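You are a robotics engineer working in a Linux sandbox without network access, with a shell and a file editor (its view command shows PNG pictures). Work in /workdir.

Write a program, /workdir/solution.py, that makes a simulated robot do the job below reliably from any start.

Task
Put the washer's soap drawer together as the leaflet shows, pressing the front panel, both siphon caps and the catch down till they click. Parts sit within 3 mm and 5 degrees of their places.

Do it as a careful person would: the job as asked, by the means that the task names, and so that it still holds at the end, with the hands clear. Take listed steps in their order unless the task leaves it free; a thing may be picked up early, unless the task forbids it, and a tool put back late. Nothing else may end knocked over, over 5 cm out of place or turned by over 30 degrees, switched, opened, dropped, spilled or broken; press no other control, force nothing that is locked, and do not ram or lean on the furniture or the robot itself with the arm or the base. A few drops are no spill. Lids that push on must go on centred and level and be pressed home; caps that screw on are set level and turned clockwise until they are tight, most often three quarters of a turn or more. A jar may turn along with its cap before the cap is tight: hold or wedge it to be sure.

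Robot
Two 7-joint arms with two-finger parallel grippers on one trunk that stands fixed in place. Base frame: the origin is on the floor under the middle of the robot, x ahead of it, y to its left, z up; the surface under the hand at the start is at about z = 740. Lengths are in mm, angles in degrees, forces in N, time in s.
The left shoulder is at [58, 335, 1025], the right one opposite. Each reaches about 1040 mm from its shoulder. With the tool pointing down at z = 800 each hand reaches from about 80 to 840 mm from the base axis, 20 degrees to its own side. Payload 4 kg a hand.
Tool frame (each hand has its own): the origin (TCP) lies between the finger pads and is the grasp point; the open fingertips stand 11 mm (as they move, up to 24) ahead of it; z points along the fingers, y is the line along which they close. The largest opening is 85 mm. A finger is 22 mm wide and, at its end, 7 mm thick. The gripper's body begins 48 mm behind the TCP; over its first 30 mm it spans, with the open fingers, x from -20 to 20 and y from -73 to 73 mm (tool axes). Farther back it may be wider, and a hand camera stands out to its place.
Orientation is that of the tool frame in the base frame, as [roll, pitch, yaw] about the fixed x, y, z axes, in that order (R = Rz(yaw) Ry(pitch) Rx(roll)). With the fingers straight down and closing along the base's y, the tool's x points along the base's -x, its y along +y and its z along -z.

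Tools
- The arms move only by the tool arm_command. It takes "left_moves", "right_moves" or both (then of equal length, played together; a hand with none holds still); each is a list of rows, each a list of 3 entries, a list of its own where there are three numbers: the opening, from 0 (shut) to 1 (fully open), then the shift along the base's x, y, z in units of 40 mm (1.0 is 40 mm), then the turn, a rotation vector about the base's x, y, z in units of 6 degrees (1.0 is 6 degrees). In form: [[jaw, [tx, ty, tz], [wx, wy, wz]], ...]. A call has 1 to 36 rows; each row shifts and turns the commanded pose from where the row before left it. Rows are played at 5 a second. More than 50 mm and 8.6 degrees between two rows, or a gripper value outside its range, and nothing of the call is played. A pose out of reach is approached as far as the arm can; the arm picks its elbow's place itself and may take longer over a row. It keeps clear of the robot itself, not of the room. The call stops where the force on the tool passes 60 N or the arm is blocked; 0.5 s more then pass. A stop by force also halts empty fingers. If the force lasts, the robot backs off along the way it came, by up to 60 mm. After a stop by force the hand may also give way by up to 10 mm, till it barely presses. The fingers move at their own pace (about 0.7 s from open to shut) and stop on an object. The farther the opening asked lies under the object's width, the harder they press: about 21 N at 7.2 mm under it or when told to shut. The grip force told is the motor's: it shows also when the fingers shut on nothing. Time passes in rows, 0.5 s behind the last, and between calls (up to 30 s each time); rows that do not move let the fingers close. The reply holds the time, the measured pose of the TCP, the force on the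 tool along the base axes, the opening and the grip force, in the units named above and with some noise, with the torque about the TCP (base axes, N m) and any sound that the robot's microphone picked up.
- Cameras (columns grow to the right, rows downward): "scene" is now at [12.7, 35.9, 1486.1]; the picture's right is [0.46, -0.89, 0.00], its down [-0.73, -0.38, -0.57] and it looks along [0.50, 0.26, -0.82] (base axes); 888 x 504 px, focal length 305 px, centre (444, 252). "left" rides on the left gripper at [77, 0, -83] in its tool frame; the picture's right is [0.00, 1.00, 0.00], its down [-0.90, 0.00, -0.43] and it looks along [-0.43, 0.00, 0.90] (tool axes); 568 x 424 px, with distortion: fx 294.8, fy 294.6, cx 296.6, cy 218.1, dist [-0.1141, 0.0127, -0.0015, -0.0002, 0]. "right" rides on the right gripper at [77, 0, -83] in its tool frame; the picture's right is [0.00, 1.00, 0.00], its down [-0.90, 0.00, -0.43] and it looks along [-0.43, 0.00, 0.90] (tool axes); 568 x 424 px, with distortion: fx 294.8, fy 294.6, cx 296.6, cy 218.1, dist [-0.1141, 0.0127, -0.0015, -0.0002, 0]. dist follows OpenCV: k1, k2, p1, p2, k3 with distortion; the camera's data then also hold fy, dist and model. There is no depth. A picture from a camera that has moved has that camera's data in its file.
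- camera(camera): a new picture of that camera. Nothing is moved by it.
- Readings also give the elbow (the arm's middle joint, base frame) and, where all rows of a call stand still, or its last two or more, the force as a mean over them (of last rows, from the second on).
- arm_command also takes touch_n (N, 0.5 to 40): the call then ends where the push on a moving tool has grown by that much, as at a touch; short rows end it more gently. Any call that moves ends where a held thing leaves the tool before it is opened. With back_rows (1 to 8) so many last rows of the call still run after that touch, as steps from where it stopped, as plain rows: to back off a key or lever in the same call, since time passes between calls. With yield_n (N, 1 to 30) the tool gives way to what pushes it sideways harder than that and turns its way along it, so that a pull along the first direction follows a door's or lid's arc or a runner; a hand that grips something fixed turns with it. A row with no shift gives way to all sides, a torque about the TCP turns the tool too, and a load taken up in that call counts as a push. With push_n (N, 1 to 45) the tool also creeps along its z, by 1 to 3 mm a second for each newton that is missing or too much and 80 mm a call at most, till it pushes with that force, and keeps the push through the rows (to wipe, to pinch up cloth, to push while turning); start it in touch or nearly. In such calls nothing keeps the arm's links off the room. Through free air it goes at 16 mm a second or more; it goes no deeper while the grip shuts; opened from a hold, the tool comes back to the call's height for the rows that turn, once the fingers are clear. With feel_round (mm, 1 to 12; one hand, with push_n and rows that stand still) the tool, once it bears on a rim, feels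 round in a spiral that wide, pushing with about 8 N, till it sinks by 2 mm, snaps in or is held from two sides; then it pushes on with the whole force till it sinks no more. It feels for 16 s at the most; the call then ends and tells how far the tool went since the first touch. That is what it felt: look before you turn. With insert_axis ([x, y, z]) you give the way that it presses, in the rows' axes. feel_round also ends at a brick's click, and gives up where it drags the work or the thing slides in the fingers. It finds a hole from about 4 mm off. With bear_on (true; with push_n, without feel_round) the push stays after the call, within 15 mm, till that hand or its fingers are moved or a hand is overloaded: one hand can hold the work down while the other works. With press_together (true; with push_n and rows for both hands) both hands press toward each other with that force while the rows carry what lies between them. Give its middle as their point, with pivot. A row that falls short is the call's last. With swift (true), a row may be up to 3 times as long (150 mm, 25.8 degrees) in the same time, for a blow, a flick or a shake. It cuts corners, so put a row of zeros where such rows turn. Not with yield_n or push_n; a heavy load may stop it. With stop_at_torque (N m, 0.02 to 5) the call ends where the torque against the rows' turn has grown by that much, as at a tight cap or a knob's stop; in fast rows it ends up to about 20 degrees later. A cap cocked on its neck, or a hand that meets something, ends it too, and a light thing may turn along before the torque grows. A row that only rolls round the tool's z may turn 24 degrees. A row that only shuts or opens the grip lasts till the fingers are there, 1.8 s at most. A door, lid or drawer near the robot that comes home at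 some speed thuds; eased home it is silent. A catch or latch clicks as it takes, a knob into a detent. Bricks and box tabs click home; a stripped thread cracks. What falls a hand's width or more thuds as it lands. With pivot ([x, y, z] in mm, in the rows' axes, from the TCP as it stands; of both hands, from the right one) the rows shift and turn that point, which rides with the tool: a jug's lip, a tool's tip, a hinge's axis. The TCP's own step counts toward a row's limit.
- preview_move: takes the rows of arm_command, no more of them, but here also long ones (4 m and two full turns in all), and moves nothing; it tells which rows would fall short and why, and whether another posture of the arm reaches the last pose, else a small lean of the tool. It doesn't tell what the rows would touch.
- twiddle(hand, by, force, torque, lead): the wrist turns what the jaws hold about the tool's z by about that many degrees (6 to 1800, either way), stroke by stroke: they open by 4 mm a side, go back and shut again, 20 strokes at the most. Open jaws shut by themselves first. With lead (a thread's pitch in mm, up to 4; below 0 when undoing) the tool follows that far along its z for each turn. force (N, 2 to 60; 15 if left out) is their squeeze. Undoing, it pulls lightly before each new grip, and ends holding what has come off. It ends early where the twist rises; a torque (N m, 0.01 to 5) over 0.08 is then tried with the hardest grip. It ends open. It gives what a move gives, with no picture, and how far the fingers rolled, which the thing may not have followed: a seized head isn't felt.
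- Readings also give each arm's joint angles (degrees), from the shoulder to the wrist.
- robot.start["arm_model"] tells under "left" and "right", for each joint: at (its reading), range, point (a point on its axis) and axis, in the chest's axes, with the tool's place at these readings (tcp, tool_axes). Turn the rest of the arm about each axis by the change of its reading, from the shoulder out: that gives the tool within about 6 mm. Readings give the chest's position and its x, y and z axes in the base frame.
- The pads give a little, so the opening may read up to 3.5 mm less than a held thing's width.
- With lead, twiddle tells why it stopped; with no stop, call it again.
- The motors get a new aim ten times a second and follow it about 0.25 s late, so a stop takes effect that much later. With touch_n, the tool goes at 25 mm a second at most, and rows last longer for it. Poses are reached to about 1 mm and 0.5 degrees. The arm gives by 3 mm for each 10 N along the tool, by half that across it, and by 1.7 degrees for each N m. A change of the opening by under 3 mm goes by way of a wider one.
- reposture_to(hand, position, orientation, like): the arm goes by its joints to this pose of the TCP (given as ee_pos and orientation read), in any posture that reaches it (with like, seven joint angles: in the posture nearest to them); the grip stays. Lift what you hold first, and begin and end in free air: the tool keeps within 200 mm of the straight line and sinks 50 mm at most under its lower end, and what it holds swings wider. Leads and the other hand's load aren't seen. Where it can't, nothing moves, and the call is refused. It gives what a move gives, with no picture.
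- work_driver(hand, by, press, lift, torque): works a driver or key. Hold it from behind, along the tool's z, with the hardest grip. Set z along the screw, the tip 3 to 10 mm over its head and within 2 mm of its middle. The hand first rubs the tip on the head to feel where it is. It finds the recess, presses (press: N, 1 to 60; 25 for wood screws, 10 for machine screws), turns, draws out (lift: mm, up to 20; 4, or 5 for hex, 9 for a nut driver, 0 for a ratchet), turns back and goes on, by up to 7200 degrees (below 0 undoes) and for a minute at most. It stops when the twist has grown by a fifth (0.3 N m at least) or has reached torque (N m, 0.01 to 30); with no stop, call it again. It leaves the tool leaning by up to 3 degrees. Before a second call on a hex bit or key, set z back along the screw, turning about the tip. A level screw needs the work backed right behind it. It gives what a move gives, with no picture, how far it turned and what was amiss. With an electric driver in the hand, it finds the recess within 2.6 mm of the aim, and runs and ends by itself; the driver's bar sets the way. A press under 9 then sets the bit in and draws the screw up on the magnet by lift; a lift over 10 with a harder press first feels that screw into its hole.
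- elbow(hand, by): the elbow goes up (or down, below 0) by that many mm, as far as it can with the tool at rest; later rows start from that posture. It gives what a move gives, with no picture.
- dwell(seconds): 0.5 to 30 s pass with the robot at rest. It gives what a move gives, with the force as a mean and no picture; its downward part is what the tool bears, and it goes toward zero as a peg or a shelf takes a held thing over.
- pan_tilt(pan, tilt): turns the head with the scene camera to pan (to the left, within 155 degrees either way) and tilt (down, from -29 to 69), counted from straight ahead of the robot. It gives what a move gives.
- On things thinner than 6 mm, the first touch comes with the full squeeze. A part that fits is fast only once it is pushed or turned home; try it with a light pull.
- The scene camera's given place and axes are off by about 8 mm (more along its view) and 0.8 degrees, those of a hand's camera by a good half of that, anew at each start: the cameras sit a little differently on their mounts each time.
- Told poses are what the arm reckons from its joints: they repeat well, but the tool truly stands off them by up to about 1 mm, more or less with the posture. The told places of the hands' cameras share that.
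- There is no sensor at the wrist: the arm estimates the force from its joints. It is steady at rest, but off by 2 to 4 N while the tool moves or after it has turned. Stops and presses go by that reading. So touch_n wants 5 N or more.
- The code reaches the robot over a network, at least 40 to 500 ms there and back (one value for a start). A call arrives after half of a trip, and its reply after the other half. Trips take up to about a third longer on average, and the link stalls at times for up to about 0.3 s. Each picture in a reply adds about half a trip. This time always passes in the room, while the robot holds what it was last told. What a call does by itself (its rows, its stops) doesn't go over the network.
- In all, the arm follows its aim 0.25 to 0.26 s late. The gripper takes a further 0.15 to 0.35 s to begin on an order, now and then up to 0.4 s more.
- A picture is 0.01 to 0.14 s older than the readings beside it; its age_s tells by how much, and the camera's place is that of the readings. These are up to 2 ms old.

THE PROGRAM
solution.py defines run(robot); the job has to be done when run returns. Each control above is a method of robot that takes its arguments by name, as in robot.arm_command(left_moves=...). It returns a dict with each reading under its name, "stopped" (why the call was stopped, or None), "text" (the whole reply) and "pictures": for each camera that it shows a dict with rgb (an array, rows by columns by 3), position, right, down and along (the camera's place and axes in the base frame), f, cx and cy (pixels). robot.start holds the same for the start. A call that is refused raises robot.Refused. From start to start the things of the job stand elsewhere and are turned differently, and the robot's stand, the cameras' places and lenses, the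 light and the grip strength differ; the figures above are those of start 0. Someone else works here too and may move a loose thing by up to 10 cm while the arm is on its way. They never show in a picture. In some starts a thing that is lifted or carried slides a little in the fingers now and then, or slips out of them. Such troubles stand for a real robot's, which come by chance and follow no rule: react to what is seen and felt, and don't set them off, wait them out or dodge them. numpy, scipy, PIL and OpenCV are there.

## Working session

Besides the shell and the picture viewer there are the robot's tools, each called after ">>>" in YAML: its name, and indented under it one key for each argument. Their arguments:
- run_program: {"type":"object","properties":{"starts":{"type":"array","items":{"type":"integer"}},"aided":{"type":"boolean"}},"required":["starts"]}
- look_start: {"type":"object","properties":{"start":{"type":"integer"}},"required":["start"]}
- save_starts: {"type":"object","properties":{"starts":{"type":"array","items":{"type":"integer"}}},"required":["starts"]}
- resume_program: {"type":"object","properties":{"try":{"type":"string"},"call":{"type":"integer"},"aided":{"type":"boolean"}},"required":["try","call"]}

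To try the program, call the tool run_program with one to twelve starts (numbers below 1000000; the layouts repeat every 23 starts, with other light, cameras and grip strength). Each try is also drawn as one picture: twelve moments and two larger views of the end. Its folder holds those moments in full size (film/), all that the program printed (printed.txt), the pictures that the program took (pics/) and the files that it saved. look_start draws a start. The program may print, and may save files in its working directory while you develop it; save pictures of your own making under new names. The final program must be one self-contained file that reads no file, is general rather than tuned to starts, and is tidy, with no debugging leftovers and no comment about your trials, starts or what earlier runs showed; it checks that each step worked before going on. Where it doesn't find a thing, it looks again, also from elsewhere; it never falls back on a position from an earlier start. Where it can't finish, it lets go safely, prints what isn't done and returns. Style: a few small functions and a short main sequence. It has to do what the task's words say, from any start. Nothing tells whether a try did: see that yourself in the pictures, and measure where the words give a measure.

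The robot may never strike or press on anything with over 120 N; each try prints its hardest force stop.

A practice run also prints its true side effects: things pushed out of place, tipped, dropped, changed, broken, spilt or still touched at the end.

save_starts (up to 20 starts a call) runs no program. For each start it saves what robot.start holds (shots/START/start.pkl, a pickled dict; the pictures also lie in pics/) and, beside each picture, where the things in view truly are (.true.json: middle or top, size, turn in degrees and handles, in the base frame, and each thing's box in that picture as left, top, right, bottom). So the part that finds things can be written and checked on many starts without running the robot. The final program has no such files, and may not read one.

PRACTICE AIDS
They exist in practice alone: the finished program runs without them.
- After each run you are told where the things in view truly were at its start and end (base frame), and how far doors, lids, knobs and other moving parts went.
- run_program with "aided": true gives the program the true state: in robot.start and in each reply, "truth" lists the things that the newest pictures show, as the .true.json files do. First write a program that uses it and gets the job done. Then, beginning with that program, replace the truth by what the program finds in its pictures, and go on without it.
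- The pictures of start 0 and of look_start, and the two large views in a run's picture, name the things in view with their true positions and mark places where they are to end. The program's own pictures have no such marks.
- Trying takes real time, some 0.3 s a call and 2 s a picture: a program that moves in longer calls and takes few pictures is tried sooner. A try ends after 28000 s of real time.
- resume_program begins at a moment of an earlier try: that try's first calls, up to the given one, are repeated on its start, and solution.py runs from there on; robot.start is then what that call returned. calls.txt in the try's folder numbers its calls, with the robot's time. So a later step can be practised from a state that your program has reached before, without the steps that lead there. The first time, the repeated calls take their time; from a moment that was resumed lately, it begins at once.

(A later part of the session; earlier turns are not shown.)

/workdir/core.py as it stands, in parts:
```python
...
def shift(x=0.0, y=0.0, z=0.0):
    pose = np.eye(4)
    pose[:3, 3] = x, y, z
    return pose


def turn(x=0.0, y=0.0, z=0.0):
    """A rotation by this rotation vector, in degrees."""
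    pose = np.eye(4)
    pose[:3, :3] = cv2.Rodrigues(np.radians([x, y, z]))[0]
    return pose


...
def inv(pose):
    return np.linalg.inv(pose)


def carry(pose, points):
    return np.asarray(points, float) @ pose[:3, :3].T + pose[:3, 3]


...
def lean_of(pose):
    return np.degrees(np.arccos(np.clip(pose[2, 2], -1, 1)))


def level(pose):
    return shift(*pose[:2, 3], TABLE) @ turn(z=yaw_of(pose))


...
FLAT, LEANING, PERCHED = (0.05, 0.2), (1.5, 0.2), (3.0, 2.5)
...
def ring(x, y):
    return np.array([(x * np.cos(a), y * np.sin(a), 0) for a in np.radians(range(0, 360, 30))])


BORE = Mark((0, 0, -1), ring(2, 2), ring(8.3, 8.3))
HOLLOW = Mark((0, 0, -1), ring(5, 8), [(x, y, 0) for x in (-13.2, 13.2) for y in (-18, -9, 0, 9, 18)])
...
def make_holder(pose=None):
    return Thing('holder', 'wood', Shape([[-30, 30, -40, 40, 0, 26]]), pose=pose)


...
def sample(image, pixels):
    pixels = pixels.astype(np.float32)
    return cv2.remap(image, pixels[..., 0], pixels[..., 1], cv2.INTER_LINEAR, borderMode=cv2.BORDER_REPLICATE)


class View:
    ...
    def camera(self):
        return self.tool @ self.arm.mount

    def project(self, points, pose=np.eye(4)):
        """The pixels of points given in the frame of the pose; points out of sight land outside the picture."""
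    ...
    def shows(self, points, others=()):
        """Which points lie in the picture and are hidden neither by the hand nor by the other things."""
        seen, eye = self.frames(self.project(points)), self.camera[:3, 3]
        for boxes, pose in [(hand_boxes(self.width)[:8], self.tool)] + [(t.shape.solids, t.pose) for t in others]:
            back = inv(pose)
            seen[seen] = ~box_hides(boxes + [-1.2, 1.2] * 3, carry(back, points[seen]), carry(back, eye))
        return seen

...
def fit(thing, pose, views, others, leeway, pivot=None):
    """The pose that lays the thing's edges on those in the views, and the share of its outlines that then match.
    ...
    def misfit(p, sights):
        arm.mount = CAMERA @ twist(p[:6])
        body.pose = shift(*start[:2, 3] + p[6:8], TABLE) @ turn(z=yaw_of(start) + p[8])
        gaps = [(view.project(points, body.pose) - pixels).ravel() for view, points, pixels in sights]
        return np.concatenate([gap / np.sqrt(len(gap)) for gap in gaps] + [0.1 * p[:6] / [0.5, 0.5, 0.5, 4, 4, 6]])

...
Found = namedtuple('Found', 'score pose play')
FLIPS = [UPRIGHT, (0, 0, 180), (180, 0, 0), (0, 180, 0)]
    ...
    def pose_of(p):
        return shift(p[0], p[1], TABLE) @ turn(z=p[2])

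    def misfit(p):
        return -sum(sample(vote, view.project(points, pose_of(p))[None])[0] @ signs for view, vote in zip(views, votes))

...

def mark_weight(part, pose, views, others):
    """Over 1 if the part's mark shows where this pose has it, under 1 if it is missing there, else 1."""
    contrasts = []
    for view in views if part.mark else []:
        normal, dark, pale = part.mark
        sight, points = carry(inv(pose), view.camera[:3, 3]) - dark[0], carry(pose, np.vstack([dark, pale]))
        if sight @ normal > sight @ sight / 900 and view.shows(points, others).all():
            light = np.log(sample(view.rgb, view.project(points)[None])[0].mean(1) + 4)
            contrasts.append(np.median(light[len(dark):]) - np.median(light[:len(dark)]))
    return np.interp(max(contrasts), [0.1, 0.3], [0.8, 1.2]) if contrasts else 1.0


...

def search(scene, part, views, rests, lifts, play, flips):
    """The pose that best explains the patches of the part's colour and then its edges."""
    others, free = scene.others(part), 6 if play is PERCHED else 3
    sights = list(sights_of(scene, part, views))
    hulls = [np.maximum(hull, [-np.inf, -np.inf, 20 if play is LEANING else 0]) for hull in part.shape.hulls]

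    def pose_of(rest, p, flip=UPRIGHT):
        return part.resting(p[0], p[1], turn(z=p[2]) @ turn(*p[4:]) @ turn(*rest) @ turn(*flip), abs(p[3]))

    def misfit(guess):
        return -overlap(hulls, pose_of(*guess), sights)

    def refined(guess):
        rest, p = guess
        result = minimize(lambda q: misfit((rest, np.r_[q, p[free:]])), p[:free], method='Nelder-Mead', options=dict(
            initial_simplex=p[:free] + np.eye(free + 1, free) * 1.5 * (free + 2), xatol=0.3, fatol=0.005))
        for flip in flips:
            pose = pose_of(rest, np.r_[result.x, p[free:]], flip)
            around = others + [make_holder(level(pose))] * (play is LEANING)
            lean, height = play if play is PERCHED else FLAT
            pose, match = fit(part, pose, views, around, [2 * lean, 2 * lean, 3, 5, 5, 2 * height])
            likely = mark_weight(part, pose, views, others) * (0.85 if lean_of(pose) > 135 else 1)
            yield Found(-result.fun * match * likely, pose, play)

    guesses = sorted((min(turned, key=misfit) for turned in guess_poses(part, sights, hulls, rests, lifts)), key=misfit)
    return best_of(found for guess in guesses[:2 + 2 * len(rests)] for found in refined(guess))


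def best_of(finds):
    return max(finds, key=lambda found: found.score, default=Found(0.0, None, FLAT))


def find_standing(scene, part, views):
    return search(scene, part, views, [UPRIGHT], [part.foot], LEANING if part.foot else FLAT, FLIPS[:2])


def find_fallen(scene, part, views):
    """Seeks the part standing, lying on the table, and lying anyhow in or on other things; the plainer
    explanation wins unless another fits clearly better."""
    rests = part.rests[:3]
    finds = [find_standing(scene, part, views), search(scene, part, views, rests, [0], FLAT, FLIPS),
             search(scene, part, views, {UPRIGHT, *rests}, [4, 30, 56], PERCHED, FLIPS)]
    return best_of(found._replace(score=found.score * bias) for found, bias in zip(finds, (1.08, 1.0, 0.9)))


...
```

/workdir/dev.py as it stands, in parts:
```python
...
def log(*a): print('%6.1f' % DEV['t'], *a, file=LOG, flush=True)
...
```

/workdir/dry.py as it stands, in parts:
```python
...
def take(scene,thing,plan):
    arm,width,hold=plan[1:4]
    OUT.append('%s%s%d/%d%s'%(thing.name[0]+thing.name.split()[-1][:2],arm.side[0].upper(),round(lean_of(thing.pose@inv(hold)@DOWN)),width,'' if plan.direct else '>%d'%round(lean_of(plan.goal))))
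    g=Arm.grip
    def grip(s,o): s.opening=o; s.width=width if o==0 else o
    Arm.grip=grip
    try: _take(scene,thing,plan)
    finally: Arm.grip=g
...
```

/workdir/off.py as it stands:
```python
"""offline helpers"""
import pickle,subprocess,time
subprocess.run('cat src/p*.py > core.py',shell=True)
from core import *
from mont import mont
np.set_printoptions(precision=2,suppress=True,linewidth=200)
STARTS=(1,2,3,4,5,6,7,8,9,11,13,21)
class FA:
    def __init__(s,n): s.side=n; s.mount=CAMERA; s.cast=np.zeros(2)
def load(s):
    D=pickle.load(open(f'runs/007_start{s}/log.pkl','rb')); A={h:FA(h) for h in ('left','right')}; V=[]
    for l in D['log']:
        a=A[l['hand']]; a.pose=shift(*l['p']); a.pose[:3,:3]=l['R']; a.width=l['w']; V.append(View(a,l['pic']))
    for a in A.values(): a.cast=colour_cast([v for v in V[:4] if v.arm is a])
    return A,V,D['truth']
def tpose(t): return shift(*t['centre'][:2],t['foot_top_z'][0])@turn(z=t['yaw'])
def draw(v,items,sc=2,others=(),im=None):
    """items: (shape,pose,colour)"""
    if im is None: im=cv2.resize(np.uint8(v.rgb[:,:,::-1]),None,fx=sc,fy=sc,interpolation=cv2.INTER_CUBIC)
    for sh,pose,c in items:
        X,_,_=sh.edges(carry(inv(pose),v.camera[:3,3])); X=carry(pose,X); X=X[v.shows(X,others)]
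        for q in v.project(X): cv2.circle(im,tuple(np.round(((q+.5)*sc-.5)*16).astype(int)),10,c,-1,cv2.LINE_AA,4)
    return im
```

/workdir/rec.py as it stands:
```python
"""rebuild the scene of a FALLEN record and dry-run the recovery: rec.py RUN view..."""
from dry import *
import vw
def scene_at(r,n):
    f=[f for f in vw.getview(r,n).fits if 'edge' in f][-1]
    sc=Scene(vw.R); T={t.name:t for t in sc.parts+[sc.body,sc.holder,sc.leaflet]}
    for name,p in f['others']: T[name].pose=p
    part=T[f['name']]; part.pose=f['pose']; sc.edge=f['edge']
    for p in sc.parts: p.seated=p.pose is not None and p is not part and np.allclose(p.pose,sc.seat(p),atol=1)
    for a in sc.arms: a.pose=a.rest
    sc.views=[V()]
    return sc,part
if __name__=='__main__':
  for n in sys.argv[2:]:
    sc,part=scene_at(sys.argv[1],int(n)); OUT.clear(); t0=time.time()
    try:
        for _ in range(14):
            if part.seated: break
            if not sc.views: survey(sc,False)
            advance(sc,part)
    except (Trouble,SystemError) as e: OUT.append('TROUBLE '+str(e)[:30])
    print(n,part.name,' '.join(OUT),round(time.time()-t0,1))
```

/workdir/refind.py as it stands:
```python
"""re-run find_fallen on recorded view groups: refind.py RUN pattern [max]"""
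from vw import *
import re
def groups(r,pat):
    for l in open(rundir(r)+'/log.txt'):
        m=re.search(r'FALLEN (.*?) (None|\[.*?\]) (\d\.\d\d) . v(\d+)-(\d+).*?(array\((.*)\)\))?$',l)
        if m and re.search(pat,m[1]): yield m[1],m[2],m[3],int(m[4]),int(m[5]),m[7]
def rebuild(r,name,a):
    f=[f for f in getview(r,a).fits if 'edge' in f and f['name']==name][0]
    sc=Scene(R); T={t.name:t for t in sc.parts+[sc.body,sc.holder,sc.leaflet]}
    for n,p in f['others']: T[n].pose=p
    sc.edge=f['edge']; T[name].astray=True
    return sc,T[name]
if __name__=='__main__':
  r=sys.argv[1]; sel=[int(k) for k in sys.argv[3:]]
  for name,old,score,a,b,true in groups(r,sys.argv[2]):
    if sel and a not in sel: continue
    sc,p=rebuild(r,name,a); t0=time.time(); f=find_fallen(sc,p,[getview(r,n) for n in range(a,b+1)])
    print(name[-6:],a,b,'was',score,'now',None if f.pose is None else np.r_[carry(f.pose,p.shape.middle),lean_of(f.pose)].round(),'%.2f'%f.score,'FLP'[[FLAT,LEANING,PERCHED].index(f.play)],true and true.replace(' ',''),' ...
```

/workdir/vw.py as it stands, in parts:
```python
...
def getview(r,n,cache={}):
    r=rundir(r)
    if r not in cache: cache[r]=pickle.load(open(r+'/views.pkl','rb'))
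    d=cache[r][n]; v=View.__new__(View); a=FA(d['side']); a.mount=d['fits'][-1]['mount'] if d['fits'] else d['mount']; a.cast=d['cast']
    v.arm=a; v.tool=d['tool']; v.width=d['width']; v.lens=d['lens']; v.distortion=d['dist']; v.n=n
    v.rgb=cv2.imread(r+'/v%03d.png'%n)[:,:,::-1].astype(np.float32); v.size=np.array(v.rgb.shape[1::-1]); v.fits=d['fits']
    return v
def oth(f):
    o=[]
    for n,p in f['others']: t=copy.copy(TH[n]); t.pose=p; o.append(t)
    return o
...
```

>>> run_program:
  starts: [0,4,5,9,13,16]
  aided: true

```text
start 0: the program ran to its end; ended at 1148 s after 548 calls; force stops 0; side effects: none; picture: runs/029_start0/film.png
truly, at the start (base frame, mm): soap drawer body middle [590.0, 91.0, 771.0], turned -82.0 degrees; blue grille middle [578.0, 496.0, 753.0], turned 147.0 degrees; yellow grille middle [602.0, -108.0, 753.0], turned 173.0 degrees; tablet sieve middle [459.0, -129.0, 762.0], turned 157.0 degrees; liquid gate middle [688.0, -98.0, 781.0], turned -59.0 degrees; powder comb middle [722.0, -77.0, 781.0], turned -59.0 degrees; blue siphon cap middle [639.0, 253.0, 758.0], turned -55.0 degrees; yellow siphon cap middle [782.0, 30.0, 758.0], turned -157.0 degrees; release catch middle [502.0, 239.0, 751.0], turned -86.0 degrees; drawer front panel middle [644.0, 320.0, 773.0], turned -174.0 degrees; small pine holder middle [705.0, -88.0, 753.0], turned 31.0 degrees
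truly, at the end (base frame, mm): soap drawer body middle [572.0, 91.0, 771.0], turned -82.0 degrees; blue grille middle [578.0, 496.0, 753.0], turned 147.0 degrees; yellow grille middle [602.0, -108.0, 753.0], turned 173.0 degrees; tablet sieve middle [459.0, -129.0, 762.0], turned 157.0 degrees; liquid gate middle [688.0, -98.0, 781.0], turned -59.0 degrees; powder comb middle [722.0, -77.0, 781.0], turned -59.0 degrees; blue siphon cap middle [639.0, 253.0, 758.0], turned -55.0 degrees; yellow siphon cap middle [527.0, -62.0, 758.0], turned 124.0 degrees; release catch middle [502.0, 239.0, 751.0], turned -86.0 degrees; drawer front panel middle [468.0, 77.0, 774.0], turned -82.0 degrees
Looking again: the yellow siphon cap slipped out of the fingers
Looking again: the yellow siphon cap does not go in
Looking again: the yellow siphon cap does not go in
Looking again: the yellow siphon cap does not go in
Looking again: the yellow siphon cap does not go in
Stopped because gave up. Not done: yellow siphon cap, blue siphon cap, yellow grille, blue grille, powder comb, liquid gate, tablet sieve, release catch.

start 4: the program ran to its end; ended at 922 s after 467 calls; force stops 0; side effects: cajetin catch on the floor; picture: runs/029_start4/film.png
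truly, at the start (base frame, mm): soap drawer body middle [605.0, 168.0, 771.0], turned 180.0 degrees; blue grille middle [465.0, 111.0, 753.0], turned -4.0 degrees; yellow grille middle [713.0, -226.0, 753.0], turned 68.0 degrees; tablet sieve middle [550.0, -182.0, 762.0], turned -98.0 degrees; liquid gate middle [578.0, -75.0, 781.0], turned -115.0 degrees; powder comb middle [615.0, -92.0, 781.0], turned -115.0 degrees; blue siphon cap middle [654.0, 312.0, 758.0], turned -104.0 degrees; yellow siphon cap middle [755.0, -14.0, 758.0], turned -168.0 degrees; release catch middle [471.0, 237.0, 751.0], turned -125.0 degrees; drawer front panel middle [657.0, 409.0, 773.0], turned 3.0 degrees; small pine holder middle [596.0, -83.0, 753.0], turned -25.0 degrees
truly, at the end (base frame, mm): soap drawer body middle [605.0, 164.0, 771.0], turned 180.0 degrees; blue grille middle [606.0, 202.0, 801.0], turned 0.0 degrees; yellow grille middle [550.0, 115.0, 801.0], turned 179.0 degrees; tablet sieve middle [551.0, 213.0, 796.0], turned 0.0 degrees; liquid gate middle [661.0, 194.0, 779.0], turned 179.0 degrees; powder comb middle [660.0, 99.0, 779.0], turned 179.0 degrees; release catch middle [459.0, 268.0, 11.0], turned -37.0 degrees; drawer front panel middle [606.0, 269.0, 774.0], turned 180.0 degrees
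Looking again: the blue grille slipped out of the fingers
Looking again: the tablet sieve slipped out of the fingers
Looking again: the release catch slipped out of the fingers
Looking again: the release catch is not found
Looking again: the release catch is not found
Looking again: the release catch is not found
Looking again: the release catch is not found
Stopped because gave up. Not done: release catch.

start 5: the program ran to its end; ended at 1839 s after 712 calls; force stops 0; side effects: none; picture: runs/029_start5/film.png
truly, at the start (base frame, mm): soap drawer body middle [679.0, 108.0, 771.0], turned -91.0 degrees; blue grille middle [831.0, 289.0, 753.0], turned -177.0 degrees; yellow grille middle [503.0, 84.0, 753.0], turned 8.0 degrees; tablet sieve middle [631.0, -312.0, 762.0], turned 143.0 degrees; liquid gate middle [756.0, -173.0, 781.0], turned -105.0 degrees; powder comb middle [795.0, -184.0, 781.0], turned -105.0 degrees; blue siphon cap middle [723.0, 256.0, 758.0], turned -81.0 degrees; yellow siphon cap middle [826.0, 78.0, 758.0], turned -6.0 degrees; release catch middle [604.0, 304.0, 751.0], turned 81.0 degrees; drawer front panel middle [592.0, 381.0, 773.0], turned 10.0 degrees; small pine holder middle [775.0, -178.0, 753.0], turned -15.0 degrees
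truly, at the end (base frame, mm): soap drawer body middle [738.0, 346.0, 771.0], turned -115.0 degrees; blue grille middle [704.0, 362.0, 801.0], turned 65.0 degrees; yellow grille middle [761.0, 275.0, 801.0], turned -115.0 degrees; tablet sieve middle [631.0, -312.0, 762.0], turned 143.0 degrees; liquid gate middle [663.0, 320.0, 746.0], turned -115.0 degrees; powder comb middle [820.0, 368.0, 779.0], turned -115.0 degrees; drawer front panel middle [643.0, 390.0, 774.0], turned -115.0 degrees
Looking again: the front panel slipped out of the fingers
Looking again: the yellow siphon cap is not where it was
Looking again: the yellow siphon cap slipped out of the fingers
Looking again: the yellow siphon cap is not where it was
Looking again: the liquid gate slipped out of the fingers
Looking again: the liquid gate is not found
Looking again: no hand can bring the liquid gate to its place
Looking again: no hand can bring the liquid gate to its place
Looking again: no hand can bring the liquid gate to its place
Stopped because gave up. Not done: liquid gate, tablet sieve, release catch.

start 9: the program ran to its end; ended at 971 s after 390 calls; force stops 0; side effects: none; picture: runs/029_start9/film.png
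truly, at the start (base frame, mm): soap drawer body middle [678.0, -45.0, 771.0], turned -88.0 degrees; blue grille middle [516.0, 16.0, 753.0], turned -7.0 degrees; yellow grille middle [524.0, -282.0, 753.0], turned -126.0 degrees; tablet sieve middle [651.0, -271.0, 762.0], turned 46.0 degrees; liquid gate middle [813.0, -338.0, 781.0], turned -67.0 degrees; powder comb middle [850.0, -323.0, 781.0], turned -67.0 degrees; blue siphon cap middle [744.0, 103.0, 758.0], turned -102.0 degrees; yellow siphon cap middle [702.0, -171.0, 758.0], turned 180.0 degrees; release catch middle [628.0, 153.0, 751.0], turned 52.0 degrees; drawer front panel middle [747.0, 256.0, 773.0], turned 62.0 degrees
truly, at the end (base frame, mm): soap drawer body middle [682.0, -45.0, 771.0], turned -88.0 degrees; blue grille middle [645.0, -46.0, 801.0], turned 92.0 degrees; yellow grille middle [734.0, -98.0, 801.0], turned -88.0 degrees; tablet sieve middle [636.0, -102.0, 796.0], turned -88.0 degrees; liquid gate middle [650.0, 9.0, 779.0], turned -88.0 degrees; powder comb middle [745.0, 12.0, 779.0], turned -88.0 degrees; blue siphon cap middle [644.0, -47.0, 766.0], turned -147.0 degrees; yellow siphon cap middle [734.0, -99.0, 766.0], turned -138.0 degrees; release catch middle [744.0, -43.0, 797.0], turned 93.0 degrees; drawer front panel middle [577.0, -49.0, 774.0], turned -88.0 degrees
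Looking again: the yellow siphon cap slipped out of the fingers
Looking again: the yellow grille slipped out of the fingers
Looking again: the tablet sieve slipped out of the fingers
Looking again: the tablet sieve slipped out of the fingers

start 13: the program ran to its end; ended at 997 s after 354 calls; force stops 0; side effects: none; picture: runs/029_start13/film.png
truly, at the start (base frame, mm): soap drawer body middle [650.0, 19.0, 771.0], turned -3.0 degrees; blue grille middle [651.0, 211.0, 753.0], turned -46.0 degrees; yellow grille middle [533.0, -227.0, 753.0], turned 163.0 degrees; tablet sieve middle [506.0, 38.0, 762.0], turned 1.0 degrees; liquid gate middle [825.0, -245.0, 781.0], turned -71.0 degrees; powder comb middle [863.0, -232.0, 781.0], turned -71.0 degrees; blue siphon cap middle [769.0, 192.0, 758.0], turned -87.0 degrees; yellow siphon cap middle [731.0, -178.0, 758.0], turned -124.0 degrees; release catch middle [486.0, 152.0, 751.0], turned -110.0 degrees; drawer front panel middle [645.0, 334.0, 773.0], turned 1.0 degrees; small pine holder middle [844.0, -238.0, 753.0], turned 19.0 degrees
truly, at the end (base frame, mm): soap drawer body middle [654.0, 22.0, 771.0], turned -2.0 degrees; blue grille middle [653.0, -17.0, 801.0], turned 178.0 degrees; yellow grille middle [711.0, 70.0, 801.0], turned 178.0 degrees; tablet sieve middle [506.0, 38.0, 762.0], turned 1.0 degrees; liquid gate middle [825.0, -245.0, 781.0], turned -71.0 degrees; powder comb middle [709.0, -36.0, 771.0], turned -105.0 degrees; release catch middle [486.0, 152.0, 751.0], turned -110.0 degrees; drawer front panel middle [650.0, -83.0, 774.0], turned -2.0 degrees
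Looking again: the powder comb slipped out of the fingers
Looking again: the powder comb is not found
Looking again: the powder comb is not found
Looking again: the powder comb is not found
Looking again: the powder comb is not found
Stopped because gave up. Not done: powder comb, liquid gate, tablet sieve, release catch.

start 16: the program ran to its end; ended at 707 s after 201 calls; force stops 0; side effects: none; picture: runs/029_start16/film.png
truly, at the start (base frame, mm): soap drawer body middle [652.0, 47.0, 771.0], turned -6.0 degrees; blue grille middle [525.0, 297.0, 753.0], turned -72.0 degrees; yellow grille middle [626.0, -120.0, 753.0], turned 105.0 degrees; tablet sieve middle [498.0, -103.0, 762.0], turned 10.0 degrees; liquid gate middle [587.0, -234.0, 781.0], turned -102.0 degrees; powder comb middle [627.0, -242.0, 781.0], turned -102.0 degrees; blue siphon cap middle [807.0, 137.0, 758.0], turned -130.0 degrees; yellow siphon cap middle [755.0, -110.0, 758.0], turned -95.0 degrees; release catch middle [457.0, 114.0, 751.0], turned -86.0 degrees; drawer front panel middle [692.0, 351.0, 773.0], turned -112.0 degrees; small pine holder middle [607.0, -238.0, 753.0], turned -12.0 degrees
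truly, at the end (base frame, mm): soap drawer body middle [652.0, 47.0, 771.0], turned -6.0 degrees; blue grille middle [525.0, 297.0, 753.0], turned -72.0 degrees; yellow grille middle [626.0, -120.0, 753.0], turned 105.0 degrees; tablet sieve middle [498.0, -103.0, 762.0], turned 10.0 degrees; liquid gate middle [587.0, -234.0, 781.0], turned -102.0 degrees; powder comb middle [627.0, -242.0, 781.0], turned -102.0 degrees; blue siphon cap middle [807.0, 137.0, 758.0], turned -130.0 degrees; yellow siphon cap middle [755.0, -110.0, 758.0], turned -95.0 degrees; release catch middle [457.0, 114.0, 751.0], turned -86.0 degrees; drawer front panel middle [614.0, 80.0, 808.0], turned 45.0 degrees; small pine holder middle [607.0, -238.0, 753.0], turned -12.0 degrees
Looking again: the front panel slipped out of the fingers
Looking again: the front panel is not where it was
Looking again: the front panel is not where it was
Looking again: the drawer body is not found
Looking again: the front panel is not where it was
Looking again: the front panel is not where it was
Stopped because gave up. Not done: front panel, yellow siphon cap, blue siphon cap, yellow grille, blue grille, powder comb, liquid gate, tablet sieve, release catch.
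```

```bash
cd /workdir; ./inj.sh 029
```

```text
== runs/029_start0
140 DROP yellow cap 0.67 !143 yellow cap slipped ; <cap v26 F0.86 z750/89> NO PLAN BODY SLID <cap v35 F0.87 z750/89> SET DOWN SET DOWN SET DOWN !486 yellow cap does not go in; <cap v85 F0.95 z758/180 WRONG[703 253 759 0.]> SET DOWN !680 yellow cap does not go in; <cap v125 F0.94 z758/180 WRONG[526 -63 759 0.]> SET DOWN !869 yellow cap does not go in; <cap v165 F0.97 z758/180 WRONG[703 253 758 0.]> SET DOWN !1064 yellow cap does not go in; <cap v205 F0.95 z758/180 WRONG[527 -62 759 0.]> GAVE UP END
== runs/029_start13
309 DROP powder comb 0.71 !312 powder comb slipped ; <comb v60 P0.07 z771/40 WRONG[717 -31 775 107.]> <comb v63 P0.04 z771/40 WRONG[716 -39 777 67.]> <comb v66 P0.15 z771/40 WRONG[707 -34 770 85.]> !420 powder comb is not found; <comb v77 P0.15 z771/40 WRONG[707 -34 772 86.]> <comb v80 P0.09 z771/40 WRONG[713 -43 779 103.]> <comb v83 P0.07 z771/40 WRONG[715 -34 777 73.]> !559 powder comb is not found; <comb v94 P0.09 z771/40 WRONG[716 -34 778 94.]> <comb v97 P0.05 z771/40 WRONG[716 -46 770 82.]> <comb v100 P0.11 z771/40 WRONG[716 -36 777 85.]> !702 powder comb is not found; <comb v111 P0.06 z771/40 WRONG[718 -45 772 87.]> <comb v114 P0.07 z771/40 WRONG[717 -27 779 88.]> <comb v117 P0.05 z771/40 WRONG[714 -38 778 79.]> !842 powder comb is not found; <comb v128 P0.25 z771/40> <comb v131 P0.06 z771/40 WRONG[714 -38 779 89.]> <comb v134 P0.06 z771/40 WRONG[708 -35 766 90.]> GAVE UP END
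== runs/029_start16
85 DROP front panel 0.83 !93 front panel slipped ; <panel v17 P0.80 z808/97> !193 front panel is not where it was; <panel v30 P0.77 z808/97> !312 front panel is not where it was; !354 drawer body is not found; <panel v51 P0.80 z808/97> !474 front panel is not where it was; <panel v64 P0.79 z808/97> !592 front panel is not where it was; <panel v77 P0.80 z808/97> GAVE UP END
== runs/029_start4
262 DROP blue grille 0.38 !264 blue grille slipped ; <grille v52 F0.94 z753/0> 
424 DROP tablet sieve 0.66 !428 tablet sieve slipped ; <sieve v86 F0.69 z762/0> 
545 DROP release catch 0.34 !548 release catch slipped ; <catch v104 F0.00 z11/180 WRONGNone> <catch v107 F0.00 z11/180 WRONGNone> <catch v110 F0.00 z11/180 WRONGNone> !609 release catch is not found; <catch v121 F0.00 z11/180 WRONGNone> <catch v124 F0.00 z11/180 WRONGNone> <catch v127 F0.00 z11/180 WRONGNone> !686 release catch is not found; <catch v138 F0.00 z11/180 WRONGNone> <catch v141 F0.00 z11/180 WRONGNone> <catch v144 F0.00 z11/180 WRONGNone> !763 release catch is not found; <catch v155 F0.00 z11/180 WRONGNone> <catch v158 F0.00 z11/180 WRONGNone> <catch v161 F0.00 z11/180 WRONGNone> !840 release catch is not found; <catch v172 F0.00 z11/180 WRONGNone> <catch v175 F0.00 z11/180 WRONGNone> <catch v178 F0.00 z11/180 WRONGNone> GAVE UP END
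== runs/029_start5
!92 front panel slipped ; <panel v18 P0.64 z819/12> !226 yellow cap is not where it was; 
277 DROP yellow cap 0.4 !280 yellow cap slipped ; <cap v47 F0.80 z750/89> <cap v50 F0.74 z750/89> <cap v53 F0.79 z750/89> NO PLAN BODY SLID <cap v66 F0.82 z750/89> <cap v69 F0.88 z750/89> <cap v72 F0.84 z750/89> SET DOWN !600 yellow cap is not where it was; <cap v90 F0.84 z750/89> SET DOWN 
931 DROP liquid gate 0.94 !935 liquid gate slipped ; <gate v147 P0.25 z746/90> <gate v150 P0.15 z746/90> <gate v153 P0.14 z746/90> !1028 liquid gate is not found; <gate v164 P0.30 z746/90> <gate v167 P0.18 z746/90> <gate v170 P0.24 z746/90> NO PLAN BODY SLID <gate v183 P0.35 z746/90> <gate v186 P0.28 z746/90> <gate v189 P0.30 z746/90> NO PLAN !1261 no hand can bring liquid gate to its place; <gate v200 P0.28 z746/90> <gate v203 P0.27 z746/90> <gate v206 P0.26 z746/90> NO PLAN !1363 no hand can bring liquid gate to its place; <gate v217 P0.30 z746/90> <gate v220 P0.25 z746/90> <gate v223 P0.30 z746/90> NO PLAN BODY SLID <gate v236 P0.37 z746/90> <gate v239 P0.34 z746/90> <gate v242 P0.36 z746/90> NO PLAN BODY SLID <gate v255 P0.33 z746/90> <gate v258 P0.32 z746/90> <gate v261 P0.33 z746/90> NO PLAN !1718 no hand can bring liquid gate to its place; <gate v272 P0.34 z746/90> <gate v275 P0.31 z746/90> <gate v278 P0.33 z746/90> GAVE UP END
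== runs/029_start9
148 DROP yellow cap 0.27 !151 yellow cap slipped ; <cap v26 F0.94 z758/0> 
346 DROP yellow grille 0.69 !349 yellow grille slipped ; <grille v54 F0.83 z753/0> !583 tablet sieve slipped ; <sieve v95 F0.69 z762/0> 
672 DROP tablet sieve 0.86 !675 tablet sieve slipped ; <sieve v109 P0.37 z765/90> <sieve v112 F0.36 z765/90> <sieve v115 F0.40 z765/90> ENDgrep: cpu [0-9]+ .*: No such file or directory
grep: cpu [0-9]+ .*: No such file or directory
grep: cpu [0-9]+ .*: No such file or directory
grep: cpu [0-9]+ .*: No such file or directory
grep: cpu [0-9]+ .*: No such file or directory
grep: cpu [0-9]+ .*: No such file or directory
```

```bash
cd /workdir && sed -i 's/; grep -E "TROUBLE|INJECTED|GAVE.*$//' inj.sh
python3 - <<'E'
import glob,re
for f in sorted(glob.glob('/workdir/runs/02[1-9]*/log.txt')):
    L=open(f).read().split('\n'); held=None
    for i,l in enumerate(L):
        if ' held ' in l and 'PLAN' not in l: held=float(l.split()[0])
        if ' SLIP ' in l:
            inj=any('INJECTED' in k for k in L[i-3:i])
            if not inj or '029_start4' in f and 'catch' in L[i+1]: print(f[14:25],'INJ' if inj else '',re.sub(r'\s+',' ',re.sub(r'\.\d*','',l))[:75],'dt %.0f'%(float(l.split()[0])-(held or 0)),L[i+1].split('TROUBLE in ')[-1][:26])
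E
python3 vw.py 029_start0 1.6 6 225,110,385,270 35 36 37 85 86 87
```

```text
022_start88   376 SLIP right [ 742 -138 862] from [ 742 -138 836] to [ 742 -138 862] w 0 dt 0 pick_up the liquid gate sl
022_start88   561 SLIP left [622 53 883] from [594 -95 857] to [644 181 883] w 0 dt 0 insert the tablet sieve sl
022_start91   339 SLIP right [681 -91 911] from [ 752 -324 885] to [634 69 910] w 0 dt 0 insert the powder comb sli
023_start11  1322 SLIP right [713 -40 811] from [713 -40 785] to [713 -40 811] w 0 dt 0 pick_up the blue grille sl
023_start11  1911 SLIP right [ 622 -221 894] from [ 667 -355 827] to [544 6 909] w 0 dt 0 insert the liquid gate sli
024_start11   836 SLIP right [673 -28 810 ] from [673 -27 783] to [673 -27 810] w 0 dt 79 pick_up the blue grille sl
024_start11  1703 SLIP left [584 210 871] from [591 239 826] to [537 51 910] w 0 dt 0 insert the liquid gate sli
029_start4/ INJ  548 SLIP left [563 139 866] from [469 234 839] to [601 101 866] w 54 dt 0 insert the release catch s
029_start5/   92 SLIP left [572 99 881 ] from [572 100 896] to [572 100 880] w 0 dt 6 lower the front panel slip
029_start9/   583 SLIP right [ 652 -269 830 ] from [ 651 -269 804 ] to [ 651 -269 830] w dt 41 pick_up the tablet sieve s
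```

View /workdir/v/a.png

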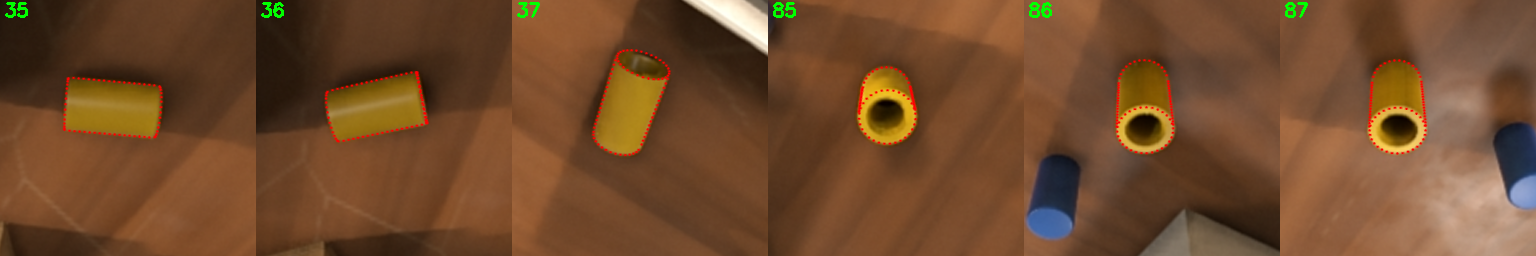

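```bash
cd /workdir && python3 - <<'E'
def sub(f,a,b):
    s=open(f).read(); assert s.count(a)==1,(f,a,s.count(a)); open(f,'w').write(s.replace(a,b))
f='src/p3_see.py'
s=open(f).read()
a=s.index("    def refined(guess):"); b=s.index("    guesses = sorted(")
s=s[:a]+'''    def refined(guess):
        rest, p = guess
        result = minimize(lambda q: misfit((rest, np.r_[q, p[free:]])), p[:free], method='Nelder-Mead', options=dict(
            initial_simplex=p[:free] + np.eye(free + 1, free) * 1.5 * (free + 2), xatol=0.3, fatol=0.005))
        poses = [pose_of(rest, np.r_[result.x, p[free:]], flip) for flip in FLIPS[:4 if part.astray else 2]]
        around = others + [make_holder(level(poses[0]))] * (play is LEANING)
        lean, height = play if play is PERCHED else FLAT
        fits = [fit(part, pose, views, around, [2 * lean, 2 * lean, 3, 5, 5, 2 * height]) for pose in poses]
        pose, match = max(fits, key=lambda f: f[1] * likelihood(part, f[0], views, others))
        return Found(-result.fun * match, pose, play)

'''+s[b:]
open(f,'w').write(s)
sub(f,"    return best_of(found for guess in guesses[:2 + 2 * len(rests)] for found in refined(guess))","    return best_of(map(refined, guesses[:2 + 2 * len(rests)]))")
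sub(f,"def search(scene, part, views, rests, lifts, play, flips):","def search(scene, part, views, rests, lifts, play):")
sub(f,"LEANING if part.foot else FLAT, FLIPS[:2])","LEANING if part.foot else FLAT)")
sub(f,"[0], FLAT, FLIPS),","[0], FLAT),")
sub(f,"PERCHED, FLIPS)]","PERCHED)]")
sub(f,'''def mark_weight(part, pose, views, others):
    """Over 1 if the part's mark shows where this pose has it, under 1 if it is missing there, else 1."""''','''def likelihood(part, pose, views, others):
    """How likely the part is this way round: more so if its mark shows where the pose has it, less so if
    the mark is missing there or the part would be upside down."""''')
sub(f,"np.median(light[:len(dark)]))","np.percentile(light[:len(dark)], 25))")
sub(f,"    return np.interp(max(contrasts), [0.1, 0.3], [0.8, 1.2]) if contrasts else 1.0","    weight = np.interp(max(contrasts), [0.1, 0.3], [0.6, 1.6]) if contrasts else 1.0\n    return weight * (0.85 if lean_of(pose) > 135 else 1)")
sub('src/p2_things.py',"ring(2, 2), ring(8.3, 8.3)","ring(4, 4), ring(8.3, 8.3)")
E
cat > t25.py <<'E'
from refind import *
import core
def con(part,pose,views,others):
    o=[]
    for view in views:
        normal,dark,pale=part.mark
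        sight,points=carry(inv(pose),view.camera[:3,3])-dark[0],carry(pose,np.vstack([dark,pale]))
        if sight@normal>sight@sight/900 and view.shows(points,others).all():
            L=np.log(sample(view.rgb,view.project(points)[None])[0].mean(1)+4); o.append(int(100*(np.median(L[len(dark):])-np.percentile(L[:len(dark)],25))))
    return o
for r in sys.argv[1:]:
    o=[]
    for name,old,score,a,b,true in groups(r,'cap|catch'):
        if b-a!=2 or float(score)<.5: continue
        f=[f for f in getview(r,a).fits if 'edge' in f and f['name']==name][0]; p=TH[name]; M=shift(*p.shape.middle); V=[getview(r,n) for n in range(a,b+1)]
        o.append('%s%d/%d%s'%(name[0],a,lean_of(f['pose']),str([con(p,f['pose']@M@turn(*fl)@inv(M),V,oth(f)) for fl in FLIPS[::2]]).replace(' ','')))
    print(r,*o)
E
python3 t25.py 029_start0 029_start5 029_start9 024_start11 024_start2 023_start22; python3 rec.py 029_start13 128; W=140 ./lg.sh 029_start16 | awk '$1>160 && $1<195' | grep -v -E "find|FALLEN" | cut -c1-110; python3 vw.py 029_start16 0.9 3 - 17 20r 20
```

```text
029_start0 y26/90[[],[]] y35/90[[],[7]] y85/0[[],[162,214,216]] y125/0[[],[185,194,182]] y165/0[[],[163,194,201]] y205/0[[],[168,208,162]]
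029_start5 y47/90[[],[]] y50/89[[],[]] y53/90[[],[]] y66/89[[],[]] y69/90[[],[]] y72/90[[],[]] y90/89[[61],[7]]
029_start9 y26/0[[],[0,0,2]]
024_start11 y41/0[[],[5,6]] b60/90[[32],[8]] r272/135[[108,139],[]]
024_start2 y164/88[[],[]] b174/167[[184,214,245],[]] b185/166[[178,221,239],[]] b197/167[[173,247,243],[]] b208/166[[188,214,242],[]] r535/89[[74],[5]] r551/89[[104],[]] r572/89[[84],[1]]
023_start22 y69/0[[],[0,8,2]] b85/74[[],[0]] b94/112[[0,10],[]] b105/70[[],[0,0]] b119/89[[],[]] b132/90[[],[]]
128 powder comb pcoR16/26 1.0
 163.1 PLAN front panel pick left w66 cost 172 tilts 57 34 [ 684.   219.   839.8 -162.9   90. ] cpu 3
 187.4    fit front panel v [20] [ 0.6  0.9  0.1  6.3  7.3 -0.6] 0.89
 193.1    fit front panel v [21] [ 0.  0. -0.  0.  0.  0.] 0.00
 193.1 TROUBLE in pick_up the front panel is not where it was
```

View /workdir/v/a.png

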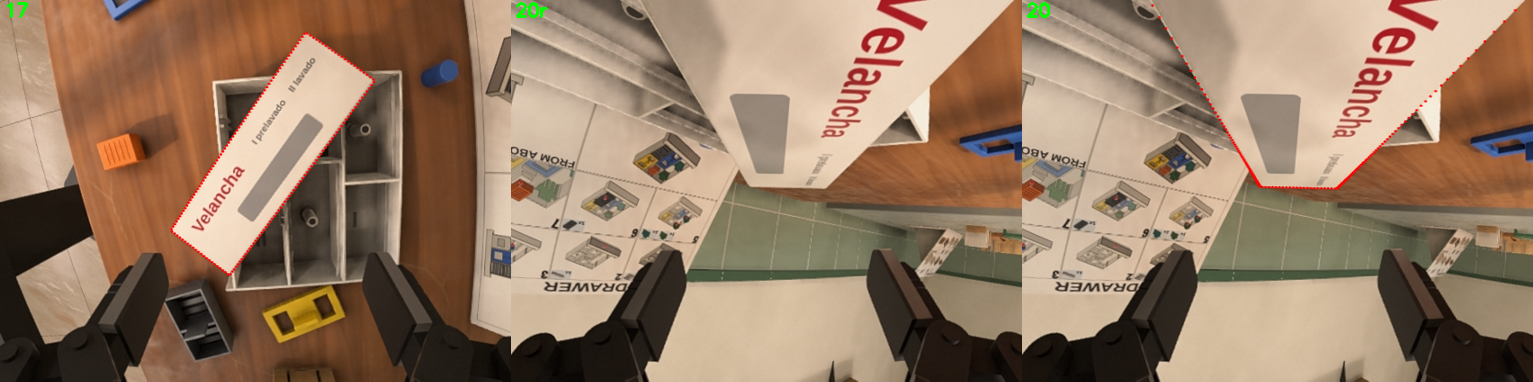

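```bash
cd /workdir && wc -l src/*.py && cat build.sh
```

```text
  220 src/p1_shapes.py
  144 src/p2_things.py
  365 src/p3_see.py
   95 src/p4_arms.py
  176 src/p5_plan.py
  419 src/p6_steps.py
 1419 total
#!/bin/bash
# usage: build.sh [extra dev files]
cat src/p*.py "$@" > solution.py
cat src/p*.py > core.py
```

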